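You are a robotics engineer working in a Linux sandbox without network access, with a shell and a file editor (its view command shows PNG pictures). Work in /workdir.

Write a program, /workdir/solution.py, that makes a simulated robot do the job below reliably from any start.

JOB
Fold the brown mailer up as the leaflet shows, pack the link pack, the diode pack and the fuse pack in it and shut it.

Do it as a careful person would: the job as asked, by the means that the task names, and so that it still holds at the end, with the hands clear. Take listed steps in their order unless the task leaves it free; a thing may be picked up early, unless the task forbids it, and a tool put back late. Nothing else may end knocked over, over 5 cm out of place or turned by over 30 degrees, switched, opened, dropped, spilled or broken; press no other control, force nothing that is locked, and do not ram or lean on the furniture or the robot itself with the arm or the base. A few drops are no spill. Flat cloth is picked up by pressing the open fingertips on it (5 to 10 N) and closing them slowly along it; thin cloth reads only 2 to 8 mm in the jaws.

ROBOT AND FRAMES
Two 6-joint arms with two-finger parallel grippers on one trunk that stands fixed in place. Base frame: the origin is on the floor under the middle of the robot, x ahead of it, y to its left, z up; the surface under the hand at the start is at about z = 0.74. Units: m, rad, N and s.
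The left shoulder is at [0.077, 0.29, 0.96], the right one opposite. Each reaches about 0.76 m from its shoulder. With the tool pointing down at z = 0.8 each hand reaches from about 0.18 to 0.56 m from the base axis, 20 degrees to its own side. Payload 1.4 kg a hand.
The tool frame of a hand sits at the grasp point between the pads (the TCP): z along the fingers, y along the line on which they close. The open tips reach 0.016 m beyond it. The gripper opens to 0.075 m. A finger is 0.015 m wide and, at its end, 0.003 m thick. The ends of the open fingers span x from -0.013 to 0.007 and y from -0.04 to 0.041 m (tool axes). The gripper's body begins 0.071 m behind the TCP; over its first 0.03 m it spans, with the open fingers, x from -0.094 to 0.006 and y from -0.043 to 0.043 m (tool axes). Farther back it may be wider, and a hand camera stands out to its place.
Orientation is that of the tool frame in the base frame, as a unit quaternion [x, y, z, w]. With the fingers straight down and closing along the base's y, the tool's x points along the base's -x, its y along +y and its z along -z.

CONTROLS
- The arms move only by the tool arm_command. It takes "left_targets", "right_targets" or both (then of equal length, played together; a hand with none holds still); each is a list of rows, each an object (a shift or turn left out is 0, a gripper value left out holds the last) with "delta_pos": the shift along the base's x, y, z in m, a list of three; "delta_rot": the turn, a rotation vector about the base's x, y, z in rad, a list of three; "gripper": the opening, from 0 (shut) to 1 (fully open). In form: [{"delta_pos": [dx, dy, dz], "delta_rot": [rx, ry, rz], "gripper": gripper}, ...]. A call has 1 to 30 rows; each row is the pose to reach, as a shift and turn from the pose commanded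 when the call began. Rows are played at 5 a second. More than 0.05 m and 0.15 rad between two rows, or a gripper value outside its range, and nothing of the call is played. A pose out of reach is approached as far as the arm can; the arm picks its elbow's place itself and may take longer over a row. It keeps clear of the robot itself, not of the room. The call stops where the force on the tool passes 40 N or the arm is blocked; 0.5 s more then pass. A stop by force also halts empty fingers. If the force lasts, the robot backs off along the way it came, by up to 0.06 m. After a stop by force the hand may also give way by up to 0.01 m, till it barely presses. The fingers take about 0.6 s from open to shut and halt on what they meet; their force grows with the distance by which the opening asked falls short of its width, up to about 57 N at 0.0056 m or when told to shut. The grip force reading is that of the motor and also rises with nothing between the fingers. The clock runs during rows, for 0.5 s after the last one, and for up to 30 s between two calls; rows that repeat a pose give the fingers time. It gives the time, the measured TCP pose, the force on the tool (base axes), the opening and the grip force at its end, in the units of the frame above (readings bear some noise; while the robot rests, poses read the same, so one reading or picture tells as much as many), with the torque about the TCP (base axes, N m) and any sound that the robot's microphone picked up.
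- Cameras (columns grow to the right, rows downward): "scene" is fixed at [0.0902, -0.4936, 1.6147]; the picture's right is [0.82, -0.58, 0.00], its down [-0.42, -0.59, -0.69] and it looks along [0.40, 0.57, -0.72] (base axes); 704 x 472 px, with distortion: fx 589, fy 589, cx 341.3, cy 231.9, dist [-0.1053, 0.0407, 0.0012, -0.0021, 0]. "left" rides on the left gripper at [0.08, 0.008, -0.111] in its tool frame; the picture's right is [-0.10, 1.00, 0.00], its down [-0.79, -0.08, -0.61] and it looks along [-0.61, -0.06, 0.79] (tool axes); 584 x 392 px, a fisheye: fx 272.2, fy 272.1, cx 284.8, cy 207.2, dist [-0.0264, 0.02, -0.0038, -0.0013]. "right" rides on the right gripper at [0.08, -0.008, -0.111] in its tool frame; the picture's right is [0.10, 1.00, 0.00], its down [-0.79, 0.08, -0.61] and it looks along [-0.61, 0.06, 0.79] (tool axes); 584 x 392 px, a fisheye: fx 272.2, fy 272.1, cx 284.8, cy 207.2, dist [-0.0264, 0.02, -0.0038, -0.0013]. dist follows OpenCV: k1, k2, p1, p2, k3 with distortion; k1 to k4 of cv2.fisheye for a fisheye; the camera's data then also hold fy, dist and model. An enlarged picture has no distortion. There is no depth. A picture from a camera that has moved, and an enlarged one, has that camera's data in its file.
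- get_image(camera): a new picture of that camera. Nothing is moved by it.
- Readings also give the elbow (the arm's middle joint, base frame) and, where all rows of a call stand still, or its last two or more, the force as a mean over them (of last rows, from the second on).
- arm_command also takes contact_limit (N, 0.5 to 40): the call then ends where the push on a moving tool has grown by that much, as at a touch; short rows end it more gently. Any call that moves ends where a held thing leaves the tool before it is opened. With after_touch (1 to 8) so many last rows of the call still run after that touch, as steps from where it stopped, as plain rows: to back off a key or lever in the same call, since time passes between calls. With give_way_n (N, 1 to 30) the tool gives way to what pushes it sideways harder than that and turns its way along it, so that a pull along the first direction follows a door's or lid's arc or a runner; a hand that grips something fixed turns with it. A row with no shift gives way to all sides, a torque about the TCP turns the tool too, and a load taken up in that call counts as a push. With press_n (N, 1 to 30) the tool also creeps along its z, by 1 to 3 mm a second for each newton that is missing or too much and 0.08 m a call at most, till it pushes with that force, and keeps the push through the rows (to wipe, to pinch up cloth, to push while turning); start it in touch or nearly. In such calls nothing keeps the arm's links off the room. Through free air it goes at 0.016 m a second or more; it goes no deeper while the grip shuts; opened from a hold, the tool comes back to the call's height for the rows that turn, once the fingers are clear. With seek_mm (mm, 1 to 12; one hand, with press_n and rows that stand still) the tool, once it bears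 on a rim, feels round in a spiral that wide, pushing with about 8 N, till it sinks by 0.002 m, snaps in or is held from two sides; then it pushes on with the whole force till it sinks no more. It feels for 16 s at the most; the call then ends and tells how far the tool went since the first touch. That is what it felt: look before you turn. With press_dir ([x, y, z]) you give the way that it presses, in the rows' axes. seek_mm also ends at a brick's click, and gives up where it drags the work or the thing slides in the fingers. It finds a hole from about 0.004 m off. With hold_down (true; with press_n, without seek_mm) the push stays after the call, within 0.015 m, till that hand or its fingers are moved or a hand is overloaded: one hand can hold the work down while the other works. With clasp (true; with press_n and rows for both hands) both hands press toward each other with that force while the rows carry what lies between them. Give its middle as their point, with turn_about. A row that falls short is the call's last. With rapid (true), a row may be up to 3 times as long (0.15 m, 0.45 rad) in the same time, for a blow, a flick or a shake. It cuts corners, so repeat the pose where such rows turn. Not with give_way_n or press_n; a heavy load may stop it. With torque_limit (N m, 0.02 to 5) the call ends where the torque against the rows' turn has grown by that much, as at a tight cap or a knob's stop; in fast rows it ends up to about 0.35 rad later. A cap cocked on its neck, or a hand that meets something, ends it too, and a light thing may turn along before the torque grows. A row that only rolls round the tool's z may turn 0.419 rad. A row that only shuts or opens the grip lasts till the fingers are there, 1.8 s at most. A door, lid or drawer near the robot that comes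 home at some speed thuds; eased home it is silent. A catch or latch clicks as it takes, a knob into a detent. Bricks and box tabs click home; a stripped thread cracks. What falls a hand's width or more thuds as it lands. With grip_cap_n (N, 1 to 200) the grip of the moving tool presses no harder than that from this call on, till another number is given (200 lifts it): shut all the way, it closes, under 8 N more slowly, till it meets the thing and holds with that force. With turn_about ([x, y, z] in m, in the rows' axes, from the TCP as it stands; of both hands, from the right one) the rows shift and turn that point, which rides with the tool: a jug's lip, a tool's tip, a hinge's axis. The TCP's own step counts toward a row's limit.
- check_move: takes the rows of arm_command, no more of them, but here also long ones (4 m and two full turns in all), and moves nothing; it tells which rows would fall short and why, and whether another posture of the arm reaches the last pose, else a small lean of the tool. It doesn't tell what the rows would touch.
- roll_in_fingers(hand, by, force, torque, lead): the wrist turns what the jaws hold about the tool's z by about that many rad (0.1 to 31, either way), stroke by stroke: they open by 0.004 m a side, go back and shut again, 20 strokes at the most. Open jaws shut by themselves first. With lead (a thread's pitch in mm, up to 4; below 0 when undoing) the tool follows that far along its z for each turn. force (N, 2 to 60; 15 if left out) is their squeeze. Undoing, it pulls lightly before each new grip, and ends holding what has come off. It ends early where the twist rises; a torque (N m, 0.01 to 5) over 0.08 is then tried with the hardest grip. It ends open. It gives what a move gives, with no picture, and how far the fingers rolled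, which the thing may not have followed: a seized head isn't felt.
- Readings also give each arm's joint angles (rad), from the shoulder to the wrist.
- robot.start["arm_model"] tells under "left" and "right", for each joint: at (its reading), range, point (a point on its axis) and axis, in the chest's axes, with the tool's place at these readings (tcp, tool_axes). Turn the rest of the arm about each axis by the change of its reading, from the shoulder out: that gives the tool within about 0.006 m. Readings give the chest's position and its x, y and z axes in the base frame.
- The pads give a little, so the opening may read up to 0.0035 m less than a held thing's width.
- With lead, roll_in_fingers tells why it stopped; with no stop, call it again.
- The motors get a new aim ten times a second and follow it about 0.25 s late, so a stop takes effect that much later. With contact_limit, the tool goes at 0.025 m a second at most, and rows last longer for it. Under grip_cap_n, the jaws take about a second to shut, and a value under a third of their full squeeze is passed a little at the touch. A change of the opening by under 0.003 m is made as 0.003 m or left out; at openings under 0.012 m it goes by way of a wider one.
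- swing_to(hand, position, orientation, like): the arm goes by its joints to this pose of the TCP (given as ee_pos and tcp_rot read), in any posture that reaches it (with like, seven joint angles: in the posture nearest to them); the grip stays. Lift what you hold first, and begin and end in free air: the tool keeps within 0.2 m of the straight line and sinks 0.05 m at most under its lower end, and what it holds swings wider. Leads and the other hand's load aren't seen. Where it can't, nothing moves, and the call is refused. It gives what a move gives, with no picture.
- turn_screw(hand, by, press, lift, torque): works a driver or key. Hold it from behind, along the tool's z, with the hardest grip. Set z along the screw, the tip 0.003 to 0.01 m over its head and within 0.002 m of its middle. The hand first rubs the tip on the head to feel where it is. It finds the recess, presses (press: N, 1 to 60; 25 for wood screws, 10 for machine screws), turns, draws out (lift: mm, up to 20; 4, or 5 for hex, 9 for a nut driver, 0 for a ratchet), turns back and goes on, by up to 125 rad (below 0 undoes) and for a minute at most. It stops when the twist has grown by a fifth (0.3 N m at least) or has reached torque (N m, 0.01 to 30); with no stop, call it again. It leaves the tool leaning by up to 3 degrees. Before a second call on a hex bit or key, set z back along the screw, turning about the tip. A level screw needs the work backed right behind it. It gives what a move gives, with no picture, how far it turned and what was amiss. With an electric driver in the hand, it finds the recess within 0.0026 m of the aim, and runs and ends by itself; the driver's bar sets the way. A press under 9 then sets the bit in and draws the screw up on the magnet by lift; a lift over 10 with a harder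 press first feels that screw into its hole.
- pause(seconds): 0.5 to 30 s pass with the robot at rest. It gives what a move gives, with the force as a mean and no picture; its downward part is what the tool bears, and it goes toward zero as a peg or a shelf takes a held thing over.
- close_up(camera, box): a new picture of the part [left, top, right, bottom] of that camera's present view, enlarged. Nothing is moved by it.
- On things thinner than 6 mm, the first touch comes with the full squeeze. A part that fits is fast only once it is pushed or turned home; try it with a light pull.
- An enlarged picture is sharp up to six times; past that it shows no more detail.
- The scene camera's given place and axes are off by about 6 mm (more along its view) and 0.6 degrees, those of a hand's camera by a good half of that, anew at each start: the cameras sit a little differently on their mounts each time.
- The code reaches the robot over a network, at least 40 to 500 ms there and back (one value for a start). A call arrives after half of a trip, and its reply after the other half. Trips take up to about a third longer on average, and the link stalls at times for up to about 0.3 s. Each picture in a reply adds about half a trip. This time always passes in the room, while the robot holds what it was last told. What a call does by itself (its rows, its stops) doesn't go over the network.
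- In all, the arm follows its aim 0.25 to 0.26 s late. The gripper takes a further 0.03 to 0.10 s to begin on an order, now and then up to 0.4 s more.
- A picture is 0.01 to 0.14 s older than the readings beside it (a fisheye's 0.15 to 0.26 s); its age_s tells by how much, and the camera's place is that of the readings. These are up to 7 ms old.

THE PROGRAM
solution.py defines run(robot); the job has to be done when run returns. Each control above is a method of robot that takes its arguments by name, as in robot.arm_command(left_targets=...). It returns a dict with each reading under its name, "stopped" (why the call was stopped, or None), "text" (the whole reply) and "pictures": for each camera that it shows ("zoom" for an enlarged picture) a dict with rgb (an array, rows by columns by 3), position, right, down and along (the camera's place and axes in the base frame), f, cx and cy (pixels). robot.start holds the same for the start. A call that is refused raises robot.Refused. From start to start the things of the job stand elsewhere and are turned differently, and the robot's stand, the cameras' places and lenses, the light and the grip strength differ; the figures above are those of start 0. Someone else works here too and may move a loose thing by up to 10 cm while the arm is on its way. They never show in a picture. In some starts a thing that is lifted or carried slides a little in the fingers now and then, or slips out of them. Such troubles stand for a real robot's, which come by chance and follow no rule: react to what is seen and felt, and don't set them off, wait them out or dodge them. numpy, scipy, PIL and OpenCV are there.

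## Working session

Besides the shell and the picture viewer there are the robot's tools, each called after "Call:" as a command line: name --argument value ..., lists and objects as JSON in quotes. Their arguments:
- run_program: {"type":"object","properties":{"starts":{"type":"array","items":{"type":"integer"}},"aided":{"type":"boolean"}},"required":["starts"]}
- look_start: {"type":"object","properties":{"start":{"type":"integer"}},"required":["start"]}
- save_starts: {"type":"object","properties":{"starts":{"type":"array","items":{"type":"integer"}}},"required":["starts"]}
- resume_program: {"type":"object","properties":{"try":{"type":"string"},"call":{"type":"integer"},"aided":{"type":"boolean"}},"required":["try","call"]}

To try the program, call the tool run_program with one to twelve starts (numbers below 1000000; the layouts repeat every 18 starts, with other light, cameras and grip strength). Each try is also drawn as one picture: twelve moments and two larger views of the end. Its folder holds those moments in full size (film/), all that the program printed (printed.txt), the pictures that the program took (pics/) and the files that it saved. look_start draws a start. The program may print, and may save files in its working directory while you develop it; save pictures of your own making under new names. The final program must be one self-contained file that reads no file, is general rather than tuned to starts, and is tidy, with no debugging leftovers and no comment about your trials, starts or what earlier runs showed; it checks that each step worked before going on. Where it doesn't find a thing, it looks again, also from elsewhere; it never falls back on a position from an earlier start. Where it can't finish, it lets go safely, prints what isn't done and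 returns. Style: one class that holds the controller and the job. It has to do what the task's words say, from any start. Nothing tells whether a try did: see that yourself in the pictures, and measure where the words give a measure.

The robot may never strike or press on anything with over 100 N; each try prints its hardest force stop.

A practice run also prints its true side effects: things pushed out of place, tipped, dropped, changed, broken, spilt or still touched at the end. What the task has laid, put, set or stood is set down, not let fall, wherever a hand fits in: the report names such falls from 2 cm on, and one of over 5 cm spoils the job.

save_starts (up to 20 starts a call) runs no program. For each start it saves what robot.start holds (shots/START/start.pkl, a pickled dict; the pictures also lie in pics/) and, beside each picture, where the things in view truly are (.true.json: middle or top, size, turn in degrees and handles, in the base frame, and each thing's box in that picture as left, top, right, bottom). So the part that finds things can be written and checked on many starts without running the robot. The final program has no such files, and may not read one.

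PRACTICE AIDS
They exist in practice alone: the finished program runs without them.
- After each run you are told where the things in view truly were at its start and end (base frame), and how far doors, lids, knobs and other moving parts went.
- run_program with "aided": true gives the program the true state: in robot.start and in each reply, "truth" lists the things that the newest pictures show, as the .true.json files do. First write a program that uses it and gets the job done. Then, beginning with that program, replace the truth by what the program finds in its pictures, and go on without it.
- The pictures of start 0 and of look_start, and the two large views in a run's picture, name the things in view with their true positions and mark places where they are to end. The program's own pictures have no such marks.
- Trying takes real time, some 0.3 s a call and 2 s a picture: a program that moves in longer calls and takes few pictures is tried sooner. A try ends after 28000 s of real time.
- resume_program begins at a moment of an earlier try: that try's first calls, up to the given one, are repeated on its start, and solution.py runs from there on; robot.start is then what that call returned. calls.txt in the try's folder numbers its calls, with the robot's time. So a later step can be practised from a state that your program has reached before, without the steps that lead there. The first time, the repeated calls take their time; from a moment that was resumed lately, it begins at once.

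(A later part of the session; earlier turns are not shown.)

Call:
run_program --starts '[162,164,166,169,170,171,172,173,174,175,183,185]' --aided false

```text
start 162: the program ran to its end; ended at 1172 s after 507 calls; force stops 1, the hardest at 40 N; side effects: none; picture: runs/089_start162/film.png
truly, at the start (base frame, m): brown mailer middle [0.42, 0.045, 0.741], turned -96.0 degrees; link pack middle [0.505, -0.244, 0.748], turned 4.0 degrees; brown mailer inside top [0.424, 0.045, 0.743], turned -96.0 degrees; diode pack middle [0.607, -0.185, 0.748], turned 57.0 degrees; fuse pack middle [0.552, 0.317, 0.748], turned -154.0 degrees; brown mailer right front ear middle [0.321, -0.07, 0.741], turned to -0.0 degrees (shut 90.0, open 0.0); brown mailer left front ear middle [0.346, 0.178, 0.741], turned to -0.0 degrees (shut 90.0, open 0.0); brown mailer front wall middle [0.332, 0.054, 0.741], turned to 0.0 degrees (shut 90.0, open 0.0); brown mailer right outer wall middle [0.407, -0.09, 0.741], turned to -0.0 degrees (shut 90.0, open 0.0); brown mailer right wall top middle [0.403, -0.126, 0.741], turned to 0.0 degrees (shut 90.0, open 0.0); brown mailer right inner wall middle [0.399, -0.161, 0.741], turned to 0.0 degrees (shut 90.0, open 0.0); brown mailer left outer wall middle [0.434, 0.181, 0.741], turned to -0.0 degrees (shut 90.0, open 0.0); brown mailer left wall top middle [0.438, 0.216, 0.741], turned to 0.0 degrees (shut 90.0, open 0.0); brown mailer left inner wall middle [0.441, 0.251, 0.741], turned to 0.0 degrees (shut 90.0, open 0.0); brown mailer right back ear middle [0.495, -0.088, 0.741], turned to 0.0 degrees (shut 90.0, open 0.0); four-stud strip middle [0.38, -0.3, 0.745], turned -3.0 degrees
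truly, at the end (base frame, m): brown mailer right wall top middle [0.414, -0.034, 0.807], turned to 87.8 degrees (shut 90.0, open 0.0); brown mailer left wall top middle [0.41, 0.166, 0.806], turned to 91.1 degrees (shut 90.0, open 0.0); brown mailer right outer wall middle [0.414, -0.037, 0.774], turned to 89.6 degrees (shut 90.0, open 0.0); brown mailer left outer wall middle [0.41, 0.17, 0.774], turned to 89.6 degrees (shut 90.0, open 0.0); brown mailer right inner wall middle [0.414, -0.03, 0.775], turned to 91.6 degrees (shut 90.0, open 0.0); brown mailer left inner wall middle [0.41, 0.163, 0.774], turned to 88.3 degrees (shut 90.0, open 0.0); brown mailer left lid wing middle [0.412, 0.155, 0.78], turned to 98.7 degrees (shut 90.0, open 0.0); four-stud strip middle [0.38, -0.3, 0.745], turned -3.0 degrees; brown mailer lid middle [0.412, 0.066, 0.804], turned to 91.2 degrees (shut 90.0, open 0.0); brown mailer front wall middle [0.355, 0.065, 0.774], turned to 89.2 degrees (shut 90.0, open 0.0); three-stud strip middle [0.4, -0.35, 0.745], turned 1.0 degrees; five-stud strip middle [0.55, -0.315, 0.745], turned 2.0 degrees; two-stud strip middle [0.36, -0.405, 0.745], turned -5.0 degrees; orange riser middle [0.45, -0.4, 0.745], turned -86.0 degrees; orange riser middle [0.54, -0.39, 0.745], turned -95.0 degrees
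truly, parts that move: brown mailer right front ear turns from 90 (shut) to 0 (open) degrees: -0 at the start, -25.8 to 148.9 on the way, 89.5 at the end; brown mailer left front ear turns from 90 (shut) to 0 (open) degrees: -0 at the start, -25.8 to 150.6 on the way, 89.5 at the end; brown mailer front wall turns from 90 (shut) to 0 (open) degrees: 0 at the start, 0 to 145.8 on the way, 89.2 at the end; brown mailer right outer wall turns from 90 (shut) to 0 (open) degrees: -0 at the start, -0.1 to 90.5 on the way, 89.6 at the end; brown mailer right wall top turns from 90 (shut) to 0 (open) degrees: 0 at the start, -0.1 to 89.1 on the way, 87.8 at the end; brown mailer right inner wall turns from 90 (shut) to 0 (open) degrees: 0 at the start, 0 to 135.3 on the way, 91.6 at the end; brown mailer left outer wall turns from 90 (shut) to 0 (open) degrees: -0 at the start, -0.1 to 90.4 on the way, 89.6 at the end; brown mailer left wall top turns from 90 (shut) to 0 (open) degrees: 0 at the start, -0.1 to 92.6 on the way, 91.1 at the end
Setback: the front did not stay folded
Setback: stopped in row 4 (right hand): the force on the tool passed its limit at 40 N (the readings are from after the stop); the commanded pose is now the measured one
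Setback: the front did not stay folded
Setback: the lid caught on the tray

start 164: the program ran to its end; ended at 1007 s after 448 calls; force stops 2, the hardest at 40 N; side effects: c link4 was pushed out of place; picture: runs/089_start164/film.png
truly, at the start (base frame, m): brown mailer middle [0.419, 0.091, 0.741], turned -120.0 degrees; link pack middle [0.435, -0.182, 0.748], turned 157.0 degrees; brown mailer inside top [0.422, 0.089, 0.743], turned -120.0 degrees; diode pack middle [0.638, -0.166, 0.748], turned 0.0 degrees; fuse pack middle [0.706, 0.369, 0.748], turned -11.0 degrees; brown mailer left front ear middle [0.404, 0.243, 0.741], turned to -0.0 degrees (shut 90.0, open 0.0); two-stud strip middle [0.36, -0.355, 0.745], turned -5.0 degrees; brown mailer front wall middle [0.342, 0.134, 0.741], turned to 0.0 degrees (shut 90.0, open 0.0); beige fuse middle [0.415, -0.665, 0.745], turned -2.0 degrees; orange riser middle [0.45, -0.35, 0.745], turned -86.0 degrees; brown mailer left outer wall middle [0.486, 0.209, 0.741], turned to -0.0 degrees (shut 90.0, open 0.0); three-stud strip middle [0.4, -0.3, 0.745], turned 1.0 degrees; brown mailer left wall top middle [0.504, 0.24, 0.741], turned to 0.0 degrees (shut 90.0, open 0.0); blue switch module middle [0.41, -0.72, 0.745], turned 3.0 degrees; brown mailer left inner wall middle [0.521, 0.271, 0.741], turned to 0.0 degrees (shut 90.0, open 0.0); brown mailer right front ear middle [0.281, 0.025, 0.741], turned to -0.0 degrees (shut 90.0, open 0.0)
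truly, at the end (base frame, m): brown mailer middle [0.397, 0.086, 0.741], turned -89.0 degrees; link pack middle [0.394, 0.036, 0.751], turned 180.0 degrees; brown mailer inside top [0.401, 0.087, 0.743], turned -89.0 degrees; diode pack middle [0.398, 0.091, 0.751], turned 2.0 degrees; fuse pack middle [0.795, 0.395, 0.748], turned -11.0 degrees; brown mailer left lid wing middle [0.45, 0.204, 0.862], turned to 0.3 degrees (shut 90.0, open 0.0); brown mailer right wall top middle [0.399, -0.014, 0.806], turned to 90.6 degrees (shut 90.0, open 0.0); brown mailer right lid wing middle [0.457, -0.028, 0.862], turned to -1.4 degrees (shut 90.0, open 0.0); brown mailer left wall top middle [0.394, 0.187, 0.807], turned to 89.5 degrees (shut 90.0, open 0.0); brown mailer right outer wall middle [0.399, -0.017, 0.774], turned to 89.6 degrees (shut 90.0, open 0.0); brown mailer left outer wall middle [0.394, 0.19, 0.774], turned to 89.6 degrees (shut 90.0, open 0.0); brown mailer right inner wall middle [0.399, -0.01, 0.774], turned to 88.7 degrees (shut 90.0, open 0.0); brown mailer left inner wall middle [0.394, 0.183, 0.775], turned to 89.9 degrees (shut 90.0, open 0.0); four-stud strip middle [0.38, -0.27, 0.745], turned 38.0 degrees; three-stud strip middle [0.4, -0.3, 0.745], turned 1.0 degrees; brown mailer front wall middle [0.34, 0.085, 0.774], turned to 89.7 degrees (shut 90.0, open 0.0)
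truly, parts that move: brown mailer left front ear turns from 90 (shut) to 0 (open) degrees: -0 at the start, -26.8 to 149.6 on the way, 89.5 at the end; brown mailer front wall turns from 90 (shut) to 0 (open) degrees: 0 at the start, -0.1 to 146.1 on the way, 89.7 at the end; brown mailer left outer wall turns from 90 (shut) to 0 (open) degrees: -0 at the start, -0.1 to 90.5 on the way, 89.6 at the end; brown mailer left wall top turns from 90 (shut) to 0 (open) degrees: 0 at the start, -0.1 to 90 on the way, 89.5 at the end; brown mailer left inner wall turns from 90 (shut) to 0 (open) degrees: 0 at the start, 0 to 134.8 on the way, 89.9 at the end; brown mailer right front ear turns from 90 (shut) to 0 (open) degrees: -0 at the start, -26.8 to 150.9 on the way, 89.5 at the end; brown mailer right inner wall turns from 90 (shut) to 0 (open) degrees: 0 at the start, 0 to 137.6 on the way, 88.7 at the end; brown mailer right wall top turns from 90 (shut) to 0 (open) degrees: 0 at the start, -1 to 91.2 on the way, 90.6 at the end
Setback: the blank would not slide into reach
Setback: stopped in row 4 (right hand): the force on the tool passed its limit at 40 N (the readings are from after the stop); the commanded pose is now the measured one
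Setback: stopped in row 4 (right hand): the force on the tool passed its limit at 40 N (the readings are from after the stop); the commanded pose is now the measured one
Setback: the fuse pack could not be packed
Setback: the fuse pack could not be packed
Setback: the fuse pack could not be packed
Setback: the fuse pack could not be packed
Setback: the fuse pack could not be packed
Setback: the fuse pack could not be packed
Stopped: the fuse pack could not be packed. Not done: pack the fuse pack, fold the tuck flap, fold the right wing, fold the left wing, shut the lid

start 166: the program ran to its end; ended at 988 s after 402 calls; force stops 0; side effects: none; picture: runs/089_start166/film.png
truly, at the start (base frame, m): brown mailer middle [0.346, 0.033, 0.741], turned -117.0 degrees; link pack middle [0.377, -0.234, 0.748], turned -134.0 degrees; brown mailer inside top [0.349, 0.031, 0.743], turned -117.0 degrees; diode pack middle [0.509, -0.245, 0.748], turned 23.0 degrees; fuse pack middle [0.454, 0.343, 0.748], turned 64.0 degrees; brown mailer right outer wall middle [0.284, -0.088, 0.741], turned to -0.0 degrees (shut 90.0, open 0.0); brown mailer right wall top middle [0.267, -0.12, 0.741], turned to 0.0 degrees (shut 90.0, open 0.0); brown mailer right back ear middle [0.367, -0.118, 0.741], turned to 0.0 degrees (shut 90.0, open 0.0); brown mailer front wall middle [0.266, 0.073, 0.741], turned to 0.0 degrees (shut 90.0, open 0.0); brown mailer right inner wall middle [0.251, -0.152, 0.741], turned to 0.0 degrees (shut 90.0, open 0.0); brown mailer left front ear middle [0.324, 0.184, 0.741], turned to -0.0 degrees (shut 90.0, open 0.0); brown mailer left outer wall middle [0.407, 0.154, 0.741], turned to -0.0 degrees (shut 90.0, open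 0.0); brown mailer right front ear middle [0.211, -0.039, 0.741], turned to -0.0 degrees (shut 90.0, open 0.0); brown mailer left wall top middle [0.424, 0.186, 0.741], turned to 0.0 degrees (shut 90.0, open 0.0); brown mailer right lid wing middle [0.45, -0.151, 0.741], turned to 0.0 degrees (shut 90.0, open 0.0); brown mailer back wall middle [0.425, -0.008, 0.741], turned to -0.0 degrees (shut 90.0, open 0.0)
truly, at the end (base frame, m): brown mailer right wall top middle [0.397, -0.056, 0.807], turned to 88.4 degrees (shut 90.0, open 0.0); brown mailer left wall top middle [0.384, 0.144, 0.807], turned to 88.8 degrees (shut 90.0, open 0.0); brown mailer right outer wall middle [0.398, -0.06, 0.774], turned to 89.6 degrees (shut 90.0, open 0.0); brown mailer right lid wing middle [0.398, -0.048, 0.78], turned to 91.0 degrees (shut 90.0, open 0.0); brown mailer right inner wall middle [0.397, -0.053, 0.775], turned to 90.9 degrees (shut 90.0, open 0.0); brown mailer left outer wall middle [0.384, 0.147, 0.774], turned to 89.6 degrees (shut 90.0, open 0.0); brown mailer left inner wall middle [0.384, 0.14, 0.775], turned to 90.6 degrees (shut 90.0, open 0.0); brown mailer left lid wing middle [0.386, 0.134, 0.78], turned to 93.8 degrees (shut 90.0, open 0.0); brown mailer lid middle [0.391, 0.044, 0.804], turned to 91.1 degrees (shut 90.0, open 0.0); brown mailer front wall middle [0.334, 0.04, 0.774], turned to 89.2 degrees (shut 90.0, open 0.0); brown mailer tuck flap middle [0.337, 0.04, 0.773], turned to 88.5 degrees (shut 90.0, open 0.0); four-stud strip middle [0.28, -0.35, 0.745], turned -3.0 degrees; five-stud strip middle [0.45, -0.365, 0.745], turned 2.0 degrees; three-stud strip middle [0.3, -0.4, 0.745], turned 1.0 degrees; orange riser middle [0.35,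 -0.45, 0.745], turned -86.0 degrees; orange riser middle [0.44, -0.44, 0.745], turned -95.0 degrees
truly, parts that move: brown mailer right outer wall turns from 90 (shut) to 0 (open) degrees: -0 at the start, -0.1 to 90.4 on the way, 89.6 at the end; brown mailer right wall top turns from 90 (shut) to 0 (open) degrees: 0 at the start, -0.6 to 89.4 on the way, 88.4 at the end; brown mailer right back ear turns from 90 (shut) to 0 (open) degrees: 0 at the start, 0 to 156.2 on the way, 89.5 at the end; brown mailer front wall turns from 90 (shut) to 0 (open) degrees: 0 at the start, 0 to 146.4 on the way, 89.2 at the end; brown mailer right inner wall turns from 90 (shut) to 0 (open) degrees: 0 at the start, 0 to 137 on the way, 90.9 at the end; brown mailer left front ear turns from 90 (shut) to 0 (open) degrees: -0 at the start, -27.6 to 149.6 on the way, 89.5 at the end; brown mailer left outer wall turns from 90 (shut) to 0 (open) degrees: -0 at the start, -0.1 to 90.4 on the way, 89.6 at the end; brown mailer right front ear turns from 90 (shut) to 0 (open) degrees: -0 at the start, -27.6 to 148.5 on the way, 89.5 at the end

start 169: the program ran to its end; ended at 996 s after 419 calls; force stops 0; side effects: none; picture: runs/089_start169/film.png
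truly, at the start (base frame, m): brown mailer middle [0.43, 0.164, 0.741], turned -76.0 degrees; link pack middle [0.488, -0.142, 0.748], turned 161.0 degrees; brown mailer inside top [0.434, 0.165, 0.743], turned -76.0 degrees; diode pack middle [0.692, -0.064, 0.748], turned 170.0 degrees; fuse pack middle [0.656, 0.393, 0.748], turned -175.0 degrees; brown mailer left outer wall middle [0.397, 0.296, 0.741], turned to -0.0 degrees (shut 90.0, open 0.0); brown mailer left front ear middle [0.315, 0.264, 0.741], turned to -0.0 degrees (shut 90.0, open 0.0); brown mailer left wall top middle [0.388, 0.331, 0.741], turned to 0.0 degrees (shut 90.0, open 0.0); brown mailer left inner wall middle [0.38, 0.365, 0.741], turned to 0.0 degrees (shut 90.0, open 0.0); brown mailer left back ear middle [0.485, 0.307, 0.741], turned to 0.0 degrees (shut 90.0, open 0.0); brown mailer front wall middle [0.344, 0.142, 0.741], turned to 0.0 degrees (shut 90.0, open 0.0); two-stud strip middle [0.41, -0.305, 0.745], turned -5.0 degrees; brown mailer back wall middle [0.517, 0.186, 0.741], turned to -0.0 degrees (shut 90.0, open 0.0); beige fuse middle [0.465, -0.615, 0.745], turned -2.0 degrees; brown mailer left lid wing middle [0.573, 0.32, 0.741], turned to 0.0 degrees (shut 90.0, open 0.0); orange riser middle [0.5, -0.3, 0.745], turned -86.0 degrees
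truly, at the end (base frame, m): brown mailer right wall top middle [0.41, -0.016, 0.807], turned to 85.5 degrees (shut 90.0, open 0.0); brown mailer left wall top middle [0.398, 0.184, 0.807], turned to 88.9 degrees (shut 90.0, open 0.0); brown mailer right outer wall middle [0.41, -0.02, 0.774], turned to 89.6 degrees (shut 90.0, open 0.0); brown mailer left outer wall middle [0.398, 0.187, 0.774], turned to 89.6 degrees (shut 90.0, open 0.0); brown mailer right inner wall middle [0.41, -0.013, 0.775], turned to 93.9 degrees (shut 90.0, open 0.0); brown mailer right lid wing middle [0.41, -0.007, 0.78], turned to 91.7 degrees (shut 90.0, open 0.0); brown mailer left lid wing middle [0.4, 0.176, 0.78], turned to 89.1 degrees (shut 90.0, open 0.0); brown mailer left inner wall middle [0.398, 0.18, 0.775], turned to 90.5 degrees (shut 90.0, open 0.0); four-stud strip middle [0.43, -0.2, 0.745], turned -3.0 degrees; three-stud strip middle [0.45, -0.25, 0.745], turned 1.0 degrees; brown mailer lid middle [0.404, 0.084, 0.804], turned to 91.3 degrees (shut 90.0, open 0.0); brown mailer front wall middle [0.347, 0.08, 0.774], turned to 89.3 degrees (shut 90.0, open 0.0); brown mailer tuck flap middle [0.35, 0.081, 0.773], turned to 88.3 degrees (shut 90.0, open 0.0); two-stud strip middle [0.41, -0.305, 0.745], turned -5.0 degrees; orange riser middle [0.5, -0.3, 0.745], turned -86.0 degrees; five-stud strip middle [0.599, -0.218, 0.745], turned -2.0 degrees
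truly, parts that move: brown mailer left outer wall turns from 90 (shut) to 0 (open) degrees: -0 at the start, -0.1 to 90.4 on the way, 89.6 at the end; brown mailer left front ear turns from 90 (shut) to 0 (open) degrees: -0 at the start, -25.3 to 149.5 on the way, 89.5 at the end; brown mailer left wall top turns from 90 (shut) to 0 (open) degrees: 0 at the start, -0.1 to 90.8 on the way, 88.9 at the end; brown mailer left inner wall turns from 90 (shut) to 0 (open) degrees: 0 at the start, -0.1 to 137.9 on the way, 90.5 at the end; brown mailer left back ear turns from 90 (shut) to 0 (open) degrees: 0 at the start, 0 to 154.6 on the way, 89.5 at the end; brown mailer front wall turns from 90 (shut) to 0 (open) degrees: 0 at the start, 0 to 145.6 on the way, 89.3 at the end; brown mailer back wall turns from 90 (shut) to 0 (open) degrees: -0 at the start, -0.1 to 91.2 on the way, 91.1 at the end; brown mailer left lid wing turns from 90 (shut) to 0 (open) degrees: 0 at the start, -0.9 to 163.6 on the way, 89.1 at the end
Setback: the right inner did not stay folded

start 170: the program ran to its end; ended at 830 s after 401 calls; force stops 0; side effects: none; picture: runs/089_start170/film.png
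truly, at the start (base frame, m): brown mailer middle [0.271, 0.025, 0.741], turned -75.0 degrees; link pack middle [0.402, -0.242, 0.748], turned 46.0 degrees; brown mailer inside top [0.275, 0.026, 0.743], turned -75.0 degrees; diode pack middle [0.564, -0.249, 0.748], turned 40.0 degrees; fuse pack middle [0.508, 0.243, 0.748], turned 64.0 degrees; brown mailer right inner wall middle [0.323, -0.175, 0.741], turned to 0.0 degrees (shut 90.0, open 0.0); brown mailer right wall top middle [0.315, -0.141, 0.741], turned to 0.0 degrees (shut 90.0, open 0.0); brown mailer back wall middle [0.357, 0.048, 0.741], turned to -0.0 degrees (shut 90.0, open 0.0); brown mailer left back ear middle [0.324, 0.168, 0.741], turned to 0.0 degrees (shut 90.0, open 0.0); brown mailer right outer wall middle [0.305, -0.106, 0.741], turned to -0.0 degrees (shut 90.0, open 0.0); brown mailer left outer wall middle [0.237, 0.157, 0.741], turned to -0.0 degrees (shut 90.0, open 0.0); brown mailer right back ear middle [0.387, -0.074, 0.741], turned to 0.0 degrees (shut 90.0, open 0.0); brown mailer left lid wing middle [0.413, 0.182, 0.741], turned to 0.0 degrees (shut 90.0, open 0.0); brown mailer lid middle [0.442, 0.07, 0.741], turned to -0.0 degrees (shut 90.0, open 0.0); brown mailer left wall top middle [0.228, 0.191, 0.741], turned to 0.0 degrees (shut 90.0, open 0.0); brown mailer right front ear middle [0.218, -0.118, 0.741], turned to -0.0 degrees (shut 90.0, open 0.0)
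truly, at the end (base frame, m): brown mailer left wall top middle [0.396, 0.149, 0.807], turned to 88.0 degrees (shut 90.0, open 0.0); brown mailer right wall top middle [0.413, -0.051, 0.807], turned to 84.2 degrees (shut 90.0, open 0.0); brown mailer left outer wall middle [0.396, 0.152, 0.774], turned to 89.6 degrees (shut 90.0, open 0.0); brown mailer left inner wall middle [0.397, 0.145, 0.775], turned to 91.4 degrees (shut 90.0, open 0.0); brown mailer left lid wing middle [0.398, 0.14, 0.78], turned to 92.1 degrees (shut 90.0, open 0.0); brown mailer right outer wall middle [0.413, -0.054, 0.774], turned to 89.6 degrees (shut 90.0, open 0.0); brown mailer right inner wall middle [0.412, -0.047, 0.775], turned to 95.1 degrees (shut 90.0, open 0.0); brown mailer lid middle [0.405, 0.049, 0.804], turned to 91.2 degrees (shut 90.0, open 0.0); brown mailer front wall middle [0.348, 0.044, 0.774], turned to 89.2 degrees (shut 90.0, open 0.0); brown mailer tuck flap middle [0.351, 0.044, 0.773], turned to 88.4 degrees (shut 90.0, open 0.0); four-stud strip middle [0.28, -0.35, 0.745], turned -3.0 degrees; brown mailer back wall middle [0.46, 0.053, 0.774], turned to 91.1 degrees (shut 90.0, open 0.0); five-stud strip middle [0.45, -0.365, 0.745], turned 2.0 degrees; three-stud strip middle [0.3, -0.4, 0.745], turned 1.0 degrees; orange riser middle [0.35, -0.45, 0.745], turned -86.0 degrees; orange riser middle [0.44, -0.44, 0.745], turned -95.0 degrees
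truly, parts that move: brown mailer right inner wall turns from 90 (shut) to 0 (open) degrees: 0 at the start, 0 to 136.9 on the way, 95.1 at the end; brown mailer right wall top turns from 90 (shut) to 0 (open) degrees: 0 at the start, -0.3 to 84.9 on the way, 84.2 at the end; brown mailer back wall turns from 90 (shut) to 0 (open) degrees: -0 at the start, -0.1 to 91.2 on the way, 91.1 at the end; brown mailer left back ear turns from 90 (shut) to 0 (open) degrees: 0 at the start, -0.1 to 151.1 on the way, 89.5 at the end; brown mailer right outer wall turns from 90 (shut) to 0 (open) degrees: -0 at the start, -0.1 to 90.5 on the way, 89.6 at the end; brown mailer left outer wall turns from 90 (shut) to 0 (open) degrees: -0 at the start, -0.1 to 90.4 on the way, 89.6 at the end; brown mailer right back ear turns from 90 (shut) to 0 (open) degrees: 0 at the start, -0.1 to 152.7 on the way, 89.5 at the end; brown mailer left lid wing turns from 90 (shut) to 0 (open) degrees: 0 at the start, -1.5 to 160.4 on the way, 92.1 at the end

start 171: the program ran to its end; ended at 808 s after 403 calls; force stops 0; side effects: none; picture: runs/089_start171/film.png
truly, at the start (base frame, m): brown mailer middle [0.305, -0.007, 0.741], turned -77.0 degrees; link pack middle [0.496, -0.179, 0.748], turned -75.0 degrees; brown mailer inside top [0.309, -0.006, 0.743], turned -77.0 degrees; diode pack middle [0.628, -0.31, 0.748], turned 2.0 degrees; fuse pack middle [0.57, 0.209, 0.748], turned 96.0 degrees; two-stud strip middle [0.31, -0.455, 0.745], turned -5.0 degrees; brown mailer left outer wall middle [0.275, 0.125, 0.741], turned to -0.0 degrees (shut 90.0, open 0.0); orange riser middle [0.4, -0.45, 0.745], turned -86.0 degrees; brown mailer left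 front ear middle [0.192, 0.095, 0.741], turned to -0.0 degrees (shut 90.0, open 0.0); brown mailer left wall top middle [0.266, 0.16, 0.741], turned to 0.0 degrees (shut 90.0, open 0.0); three-stud strip middle [0.35, -0.4, 0.745], turned 1.0 degrees; brown mailer front wall middle [0.219, -0.027, 0.741], turned to -0.0 degrees (shut 90.0, open 0.0); brown mailer left back ear middle [0.362, 0.135, 0.741], turned to 0.0 degrees (shut 90.0, open 0.0); brown mailer left inner wall middle [0.259, 0.195, 0.741], turned to 0.0 degrees (shut 90.0, open 0.0); brown mailer back wall middle [0.392, 0.013, 0.741], turned to -0.0 degrees (shut 90.0, open 0.0); four-stud strip middle [0.33, -0.35, 0.745], turned -3.0 degrees
truly, at the end (base frame, m): brown mailer right wall top middle [0.388, -0.063, 0.807], turned to 89.9 degrees (shut 90.0, open 0.0); brown mailer right outer wall middle [0.388, -0.066, 0.774], turned to 89.6 degrees (shut 90.0, open 0.0); brown mailer left wall top middle [0.38, 0.138, 0.807], turned to 82.3 degrees (shut 90.0, open 0.0); brown mailer right lid wing middle [0.389, -0.055, 0.78], turned to 89.1 degrees (shut 90.0, open 0.0); brown mailer right inner wall middle [0.388, -0.059, 0.775], turned to 89.5 degrees (shut 90.0, open 0.0); brown mailer left outer wall middle [0.38, 0.141, 0.774], turned to 89.6 degrees (shut 90.0, open 0.0); brown mailer left inner wall middle [0.38, 0.134, 0.775], turned to 97.0 degrees (shut 90.0, open 0.0); brown mailer lid middle [0.385, 0.037, 0.804], turned to 91.1 degrees (shut 90.0, open 0.0); brown mailer front wall middle [0.327, 0.035, 0.774], turned to 89.2 degrees (shut 90.0, open 0.0); brown mailer tuck flap middle [0.33, 0.035, 0.773], turned to 88.5 degrees (shut 90.0, open 0.0); four-stud strip middle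 [0.33, -0.35, 0.745], turned -3.0 degrees; brown mailer back wall middle [0.44, 0.04, 0.774], turned to 91.1 degrees (shut 90.0, open 0.0); three-stud strip middle [0.35, -0.4, 0.745], turned 1.0 degrees; five-stud strip middle [0.5, -0.365, 0.745], turned 2.0 degrees; two-stud strip middle [0.31, -0.455, 0.745], turned -5.0 degrees; orange riser middle [0.4, -0.45, 0.745], turned -86.0 degrees
truly, parts that move: brown mailer left outer wall turns from 90 (shut) to 0 (open) degrees: -0 at the start, -0.1 to 90.4 on the way, 89.6 at the end; brown mailer left front ear turns from 90 (shut) to 0 (open) degrees: -0 at the start, -26.9 to 150.4 on the way, 89.5 at the end; brown mailer left wall top turns from 90 (shut) to 0 (open) degrees: 0 at the start, 0 to 83.7 on the way, 82.3 at the end; brown mailer front wall turns from 90 (shut) to 0 (open) degrees: -0 at the start, -0 to 146.2 on the way, 89.2 at the end; brown mailer left back ear turns from 90 (shut) to 0 (open) degrees: 0 at the start, -0.1 to 154.2 on the way, 89.5 at the end; brown mailer left inner wall turns from 90 (shut) to 0 (open) degrees: 0 at the start, 0 to 137.9 on the way, 97 at the end; brown mailer back wall turns from 90 (shut) to 0 (open) degrees: -0 at the start, -0.1 to 91.8 on the way, 91.1 at the end; brown mailer right front ear turns from 90 (shut) to 0 (open) degrees: -0 at the start, -26.9 to 146.7 on the way, 89.5 at the end

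start 172: the program ran to its end; ended at 808 s after 415 calls; force stops 1, the hardest at 40 N; side effects: none; picture: runs/089_start172/film.png
truly, at the start (base frame, m): brown mailer middle [0.427, 0.051, 0.741], turned -66.0 degrees; link pack middle [0.385, -0.208, 0.748], turned -173.0 degrees; brown mailer inside top [0.431, 0.053, 0.743], turned -66.0 degrees; diode pack middle [0.512, -0.267, 0.748], turned 168.0 degrees; fuse pack middle [0.494, 0.328, 0.748], turned -160.0 degrees; brown mailer right front ear middle [0.398, -0.099, 0.741], turned to -0.0 degrees (shut 90.0, open 0.0); brown mailer front wall middle [0.346, 0.015, 0.741], turned to 0.0 degrees (shut 90.0, open 0.0); brown mailer right outer wall middle [0.483, -0.073, 0.741], turned to -0.0 degrees (shut 90.0, open 0.0); brown mailer right wall top middle [0.497, -0.106, 0.741], turned to 0.0 degrees (shut 90.0, open 0.0); brown mailer left front ear middle [0.296, 0.129, 0.741], turned to -0.0 degrees (shut 90.0, open 0.0); brown mailer right inner wall middle [0.512, -0.138, 0.741], turned to 0.0 degrees (shut 90.0, open 0.0); brown mailer left outer wall middle [0.371, 0.175, 0.741], turned to -0.0 degrees (shut 90.0, open 0.0); brown mailer left wall top middle [0.357, 0.208, 0.741], turned to 0.0 degrees (shut 90.0, open 0.0); four-stud strip middle [0.38, -0.35, 0.745], turned -3.0 degrees; brown mailer left inner wall middle [0.342, 0.24, 0.741], turned to 0.0 degrees (shut 90.0, open 0.0); brown mailer right back ear middle [0.558, -0.027, 0.741], turned to 0.0 degrees (shut 90.0, open 0.0)
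truly, at the end (base frame, m): brown mailer right wall top middle [0.393, -0.052, 0.807], turned to 90.0 degrees (shut 90.0, open 0.0); brown mailer left wall top middle [0.396, 0.148, 0.807], turned to 83.4 degrees (shut 90.0, open 0.0); brown mailer right outer wall middle [0.393, -0.055, 0.774], turned to 89.6 degrees (shut 90.0, open 0.0); brown mailer right lid wing middle [0.395, -0.043, 0.78], turned to 91.4 degrees (shut 90.0, open 0.0); brown mailer right inner wall middle [0.393, -0.048, 0.775], turned to 89.4 degrees (shut 90.0, open 0.0); brown mailer left outer wall middle [0.396, 0.152, 0.774], turned to 89.6 degrees (shut 90.0, open 0.0); brown mailer left inner wall middle [0.396, 0.145, 0.775], turned to 95.9 degrees (shut 90.0, open 0.0); brown mailer left lid wing middle [0.397, 0.14, 0.78], turned to 91.3 degrees (shut 90.0, open 0.0); brown mailer lid middle [0.395, 0.048, 0.804], turned to 91.0 degrees (shut 90.0, open 0.0); brown mailer front wall middle [0.338, 0.049, 0.774], turned to 89.3 degrees (shut 90.0, open 0.0); brown mailer tuck flap middle [0.341, 0.049, 0.773], turned to 88.6 degrees (shut 90.0, open 0.0); four-stud strip middle [0.38, -0.35, 0.745], turned -3.0 degrees; three-stud strip middle [0.4, -0.4, 0.745], turned 1.0 degrees; five-stud strip middle [0.55, -0.365, 0.745], turned 2.0 degrees; two-stud strip middle [0.36, -0.455, 0.745], turned -5.0 degrees; orange riser middle [0.45, -0.45, 0.745], turned -86.0 degrees
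truly, parts that move: brown mailer right front ear turns from 90 (shut) to 0 (open) degrees: -0 at the start, -26.3 to 149.7 on the way, 89.5 at the end; brown mailer front wall turns from 90 (shut) to 0 (open) degrees: 0 at the start, 0 to 146 on the way, 89.3 at the end; brown mailer right outer wall turns from 90 (shut) to 0 (open) degrees: -0 at the start, -0.1 to 90.5 on the way, 89.6 at the end; brown mailer right wall top turns from 90 (shut) to 0 (open) degrees: 0 at the start, -1 to 90.9 on the way, 90 at the end; brown mailer left front ear turns from 90 (shut) to 0 (open) degrees: -0 at the start, -26.3 to 150 on the way, 89.5 at the end; brown mailer right inner wall turns from 90 (shut) to 0 (open) degrees: 0 at the start, 0 to 136.5 on the way, 89.4 at the end; brown mailer left outer wall turns from 90 (shut) to 0 (open) degrees: -0 at the start, -0.1 to 90.4 on the way, 89.6 at the end; brown mailer left wall top turns from 90 (shut) to 0 (open) degrees: 0 at the start, -0.3 to 84.5 on the way, 83.4 at the end
Setback: stopped in row 4 (right hand): the force on the tool passed its limit at 40 N (the readings are from after the stop); the commanded pose is now the measured one

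start 173: the program ran to its end; ended at 956 s after 402 calls; force stops 0; side effects: none; picture: runs/089_start173/film.png
truly, at the start (base frame, m): brown mailer middle [0.438, 0.084, 0.741], turned -86.0 degrees; link pack middle [0.678, -0.249, 0.748], turned 169.0 degrees; brown mailer inside top [0.442, 0.084, 0.743], turned -86.0 degrees; diode pack middle [0.614, -0.136, 0.748], turned 16.0 degrees; fuse pack middle [0.699, 0.289, 0.748], turned -158.0 degrees; brown mailer right inner wall middle [0.453, -0.123, 0.741], turned to 0.0 degrees (shut 90.0, open 0.0); brown mailer right front ear middle [0.36, -0.047, 0.741], turned to -0.0 degrees (shut 90.0, open 0.0); brown mailer right wall top middle [0.451, -0.088, 0.741], turned to 0.0 degrees (shut 90.0, open 0.0); brown mailer right outer wall middle [0.448, -0.052, 0.741], turned to -0.0 degrees (shut 90.0, open 0.0); four-stud strip middle [0.43, -0.3, 0.745], turned -3.0 degrees; brown mailer left front ear middle [0.342, 0.202, 0.741], turned to -0.0 degrees (shut 90.0, open 0.0); brown mailer front wall middle [0.35, 0.077, 0.741], turned to 0.0 degrees (shut 90.0, open 0.0); three-stud strip middle [0.45, -0.35, 0.745], turned 1.0 degrees; brown mailer left outer wall middle [0.429, 0.219, 0.741], turned to -0.0 degrees (shut 90.0, open 0.0); brown mailer right back ear middle [0.535, -0.035, 0.741], turned to 0.0 degrees (shut 90.0, open 0.0); brown mailer left wall top middle [0.426, 0.255, 0.741], turned to 0.0 degrees (shut 90.0, open 0.0)
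truly, at the end (base frame, m): brown mailer right wall top middle [0.4, -0.062, 0.807], turned to 82.0 degrees (shut 90.0, open 0.0); brown mailer left wall top middle [0.385, 0.138, 0.807], turned to 89.3 degrees (shut 90.0, open 0.0); brown mailer right outer wall middle [0.4, -0.065, 0.774], turned to 89.6 degrees (shut 90.0, open 0.0); brown mailer right inner wall middle [0.4, -0.058, 0.775], turned to 97.3 degrees (shut 90.0, open 0.0); brown mailer right lid wing middle [0.4, -0.053, 0.78], turned to 91.3 degrees (shut 90.0, open 0.0); brown mailer left outer wall middle [0.385, 0.141, 0.774], turned to 89.6 degrees (shut 90.0, open 0.0); brown mailer left inner wall middle [0.386, 0.134, 0.775], turned to 90.0 degrees (shut 90.0, open 0.0); brown mailer left lid wing middle [0.387, 0.128, 0.78], turned to 94.6 degrees (shut 90.0, open 0.0); four-stud strip middle [0.43, -0.3, 0.745], turned -3.0 degrees; brown mailer lid middle [0.393, 0.038, 0.804], turned to 91.3 degrees (shut 90.0, open 0.0); brown mailer front wall middle [0.336, 0.034, 0.774], turned to 89.2 degrees (shut 90.0, open 0.0); brown mailer tuck flap middle [0.339, 0.034, 0.773], turned to 88.4 degrees (shut 90.0, open 0.0); three-stud strip middle [0.45, -0.35, 0.745], turned 1.0 degrees; brown mailer back wall middle [0.448, 0.042, 0.774], turned to 91.1 degrees (shut 90.0, open 0.0); two-stud strip middle [0.41, -0.405, 0.745], turned -5.0 degrees; orange riser middle [0.5, -0.4, 0.745], turned -86.0 degrees
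truly, parts that move: brown mailer right inner wall turns from 90 (shut) to 0 (open) degrees: 0 at the start, 0 to 137.8 on the way, 97.3 at the end; brown mailer right front ear turns from 90 (shut) to 0 (open) degrees: -0 at the start, -22.5 to 150.8 on the way, 89.5 at the end; brown mailer right wall top turns from 90 (shut) to 0 (open) degrees: 0 at the start, -0.8 to 83 on the way, 82 at the end; brown mailer right outer wall turns from 90 (shut) to 0 (open) degrees: -0 at the start, -0.1 to 90.5 on the way, 89.6 at the end; brown mailer left front ear turns from 90 (shut) to 0 (open) degrees: -0 at the start, -22.5 to 148.3 on the way, 89.5 at the end; brown mailer front wall turns from 90 (shut) to 0 (open) degrees: 0 at the start, 0 to 144.6 on the way, 89.2 at the end; brown mailer left outer wall turns from 90 (shut) to 0 (open) degrees: -0 at the start, -0.1 to 90.4 on the way, 89.6 at the end; brown mailer right back ear turns from 90 (shut) to 0 (open) degrees: 0 at the start, 0 to 156.5 on the way, 89.5 at the end

start 174: the program ran to its end; ended at 924 s after 422 calls; force stops 0; side effects: none; picture: runs/089_start174/film.png
truly, at the start (base frame, m): brown mailer middle [0.374, 0.098, 0.741], turned -86.0 degrees; link pack middle [0.336, -0.191, 0.748], turned 2.0 degrees; brown mailer inside top [0.378, 0.099, 0.743], turned -86.0 degrees; diode pack middle [0.528, -0.129, 0.748], turned -128.0 degrees; fuse pack middle [0.551, 0.324, 0.748], turned -122.0 degrees; brown mailer left outer wall middle [0.365, 0.234, 0.741], turned to -0.0 degrees (shut 90.0, open 0.0); brown mailer left front ear middle [0.278, 0.218, 0.741], turned to -0.0 degrees (shut 90.0, open 0.0); brown mailer left wall top middle [0.363,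 0.27, 0.741], turned to 0.0 degrees (shut 90.0, open 0.0); brown mailer left inner wall middle [0.36, 0.305, 0.741], turned to 0.0 degrees (shut 90.0, open 0.0); brown mailer left back ear middle [0.453, 0.229, 0.741], turned to 0.0 degrees (shut 90.0, open 0.0); brown mailer front wall middle [0.285, 0.093, 0.741], turned to 0.0 degrees (shut 90.0, open 0.0); brown mailer right front ear middle [0.294, -0.032, 0.741], turned to -0.0 degrees (shut 90.0, open 0.0); brown mailer back wall middle [0.463, 0.104, 0.741], turned to -0.0 degrees (shut 90.0, open 0.0); brown mailer right outer wall middle [0.382, -0.037, 0.741], turned to -0.0 degrees (shut 90.0, open 0.0); brown mailer right wall top middle [0.385, -0.073, 0.741], turned to 0.0 degrees (shut 90.0, open 0.0); brown mailer right inner wall middle [0.387, -0.108, 0.741], turned to 0.0 degrees (shut 90.0, open 0.0)
truly, at the end (base frame, m): brown mailer right wall top middle [0.398, -0.048, 0.807], turned to 89.5 degrees (shut 90.0, open 0.0); brown mailer left wall top middle [0.386, 0.152, 0.807], turned to 89.2 degrees (shut 90.0, open 0.0); brown mailer right outer wall middle [0.399, -0.051, 0.774], turned to 89.6 degrees (shut 90.0, open 0.0); brown mailer right lid wing middle [0.399, -0.04, 0.78], turned to 89.5 degrees (shut 90.0, open 0.0); brown mailer right inner wall middle [0.398, -0.044, 0.775], turned to 89.9 degrees (shut 90.0, open 0.0); brown mailer left outer wall middle [0.386, 0.155, 0.774], turned to 89.6 degrees (shut 90.0, open 0.0); brown mailer left inner wall middle [0.387, 0.148, 0.775], turned to 90.2 degrees (shut 90.0, open 0.0); brown mailer left lid wing middle [0.388, 0.142, 0.781], turned to 94.5 degrees (shut 90.0, open 0.0); four-stud strip middle [0.33, -0.25, 0.745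], turned -3.0 degrees; three-stud strip middle [0.35, -0.3, 0.745], turned 1.0 degrees; brown mailer lid middle [0.393, 0.052, 0.804], turned to 91.0 degrees (shut 90.0, open 0.0); brown mailer front wall middle [0.336, 0.049, 0.774], turned to 89.3 degrees (shut 90.0, open 0.0); brown mailer tuck flap middle [0.339, 0.049, 0.773], turned to 88.6 degrees (shut 90.0, open 0.0); five-stud strip middle [0.503, -0.265, 0.745], turned 2.0 degrees; two-stud strip middle [0.31, -0.355, 0.745], turned -5.0 degrees; orange riser middle [0.4, -0.35, 0.745], turned -86.0 degrees
truly, parts that move: brown mailer left outer wall turns from 90 (shut) to 0 (open) degrees: -0 at the start, -0.1 to 90.7 on the way, 89.6 at the end; brown mailer left front ear turns from 90 (shut) to 0 (open) degrees: -0 at the start, -24.7 to 146.1 on the way, 89.5 at the end; brown mailer left wall top turns from 90 (shut) to 0 (open) degrees: 0 at the start, -0.7 to 91.6 on the way, 89.2 at the end; brown mailer left inner wall turns from 90 (shut) to 0 (open) degrees: 0 at the start, 0 to 136.6 on the way, 90.2 at the end; brown mailer left back ear turns from 90 (shut) to 0 (open) degrees: 0 at the start, 0 to 168.1 on the way, 89.5 at the end; brown mailer front wall turns from 90 (shut) to 0 (open) degrees: 0 at the start, 0 to 145.4 on the way, 89.3 at the end; brown mailer right front ear turns from 90 (shut) to 0 (open) degrees: -0 at the start, -24.7 to 150.2 on the way, 89.5 at the end; brown mailer back wall turns from 90 (shut) to 0 (open) degrees: -0 at the start, -0.1 to 91.2 on the way, 91.2 at the end
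Setback: the left back ear did not stay folded
Setback: the left back ear did not stay folded

start 175: the program ran to its end; ended at 950 s after 400 calls; force stops 0; side effects: none; picture: runs/089_start175/film.png
truly, at the start (base frame, m): brown mailer middle [0.413, 0.042, 0.741], turned -102.0 degrees; link pack middle [0.526, -0.263, 0.748], turned 15.0 degrees; brown mailer inside top [0.417, 0.041, 0.743], turned -102.0 degrees; diode pack middle [0.66, -0.188, 0.748], turned 40.0 degrees; fuse pack middle [0.656, 0.285, 0.748], turned -26.0 degrees; brown mailer right inner wall middle [0.368, -0.16, 0.741], turned to 0.0 degrees (shut 90.0, open 0.0); brown mailer right wall top middle [0.376, -0.126, 0.741], turned to 0.0 degrees (shut 90.0, open 0.0); brown mailer right outer wall middle [0.383, -0.091, 0.741], turned to -0.0 degrees (shut 90.0, open 0.0); brown mailer left front ear middle [0.354, 0.183, 0.741], turned to -0.0 degrees (shut 90.0, open 0.0); brown mailer front wall middle [0.326, 0.061, 0.741], turned to 0.0 degrees (shut 90.0, open 0.0); brown mailer right front ear middle [0.3, -0.061, 0.741], turned to -0.0 degrees (shut 90.0, open 0.0); brown mailer right back ear middle [0.471, -0.099, 0.741], turned to 0.0 degrees (shut 90.0, open 0.0); brown mailer left outer wall middle [0.442, 0.175, 0.741], turned to -0.0 degrees (shut 90.0, open 0.0); four-stud strip middle [0.38, -0.35, 0.745], turned -3.0 degrees; brown mailer left wall top middle [0.45, 0.21, 0.741], turned to 0.0 degrees (shut 90.0, open 0.0); brown mailer left inner wall middle [0.457, 0.244, 0.741], turned to 0.0 degrees (shut 90.0, open 0.0)
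truly, at the end (base frame, m): brown mailer right wall top middle [0.411, -0.05, 0.807], turned to 87.6 degrees (shut 90.0, open 0.0); brown mailer left wall top middle [0.402, 0.151, 0.807], turned to 86.5 degrees (shut 90.0, open 0.0); brown mailer right outer wall middle [0.411, -0.053, 0.774], turned to 89.6 degrees (shut 90.0, open 0.0); brown mailer left outer wall middle [0.402, 0.154, 0.774], turned to 89.6 degrees (shut 90.0, open 0.0); brown mailer right lid wing middle [0.412, -0.042, 0.78], turned to 89.1 degrees (shut 90.0, open 0.0); brown mailer right inner wall middle [0.411, -0.046, 0.775], turned to 91.8 degrees (shut 90.0, open 0.0); brown mailer left lid wing middle [0.404, 0.142, 0.78], turned to 90.1 degrees (shut 90.0, open 0.0); brown mailer left inner wall middle [0.402, 0.147, 0.775], turned to 92.9 degrees (shut 90.0, open 0.0); brown mailer lid middle [0.407, 0.05, 0.804], turned to 91.2 degrees (shut 90.0, open 0.0); four-stud strip middle [0.38, -0.35, 0.745], turned -3.0 degrees; brown mailer front wall middle [0.35, 0.048, 0.774], turned to 89.2 degrees (shut 90.0, open 0.0); brown mailer tuck flap middle [0.353, 0.048, 0.773], turned to 88.4 degrees (shut 90.0, open 0.0); three-stud strip middle [0.4, -0.4, 0.745], turned 1.0 degrees; five-stud strip middle [0.55, -0.365, 0.745], turned 2.0 degrees; two-stud strip middle [0.36, -0.455, 0.745], turned -5.0 degrees; orange riser middle [0.45, -0.45, 0.745], turned -86.0 degrees
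truly, parts that move: brown mailer right inner wall turns from 90 (shut) to 0 (open) degrees: 0 at the start, 0 to 135.1 on the way, 91.8 at the end; brown mailer right wall top turns from 90 (shut) to 0 (open) degrees: 0 at the start, -0.9 to 88.6 on the way, 87.6 at the end; brown mailer right outer wall turns from 90 (shut) to 0 (open) degrees: -0 at the start, -0.1 to 90.5 on the way, 89.6 at the end; brown mailer left front ear turns from 90 (shut) to 0 (open) degrees: -0 at the start, -28 to 150.6 on the way, 89.5 at the end; brown mailer front wall turns from 90 (shut) to 0 (open) degrees: 0 at the start, 0 to 147.2 on the way, 89.2 at the end; brown mailer right front ear turns from 90 (shut) to 0 (open) degrees: -0 at the start, -28 to 150.2 on the way, 89.5 at the end; brown mailer right back ear turns from 90 (shut) to 0 (open) degrees: 0 at the start, 0 to 152.7 on the way, 89.5 at the end; brown mailer left outer wall turns from 90 (shut) to 0 (open) degrees: -0 at the start, -0.1 to 90.4 on the way, 89.6 at the end

start 183: the program ran to its end; ended at 797 s after 394 calls; force stops 0; side effects: none; picture: runs/089_start183/film.png
truly, at the start (base frame, m): brown mailer middle [0.341, 0.039, 0.741], turned -76.0 degrees; link pack middle [0.271, -0.219, 0.748], turned 149.0 degrees; brown mailer inside top [0.345, 0.04, 0.743], turned -76.0 degrees; diode pack middle [0.598, -0.239, 0.748], turned 1.0 degrees; fuse pack middle [0.443, 0.302, 0.748], turned -44.0 degrees; brown mailer right inner wall middle [0.392, -0.162, 0.741], turned to 0.0 degrees (shut 90.0, open 0.0); brown mailer right wall top middle [0.383, -0.128, 0.741], turned to 0.0 degrees (shut 90.0, open 0.0); brown mailer right outer wall middle [0.374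, -0.093, 0.741], turned to -0.0 degrees (shut 90.0, open 0.0); brown mailer right front ear middle [0.287, -0.104, 0.741], turned to -0.0 degrees (shut 90.0, open 0.0); four-stud strip middle [0.33, -0.3, 0.745], turned -3.0 degrees; three-stud strip middle [0.35, -0.35, 0.745], turned 1.0 degrees; brown mailer left front ear middle [0.225, 0.138, 0.741], turned to -0.0 degrees (shut 90.0, open 0.0); brown mailer right back ear middle [0.457, -0.061, 0.741], turned to 0.0 degrees (shut 90.0, open 0.0); brown mailer front wall middle [0.255, 0.017, 0.741], turned to 0.0 degrees (shut 90.0, open 0.0); brown mailer left outer wall middle [0.308, 0.17, 0.741], turned to -0.0 degrees (shut 90.0, open 0.0); brown mailer left wall top middle [0.299, 0.205, 0.741], turned to 0.0 degrees (shut 90.0, open 0.0)
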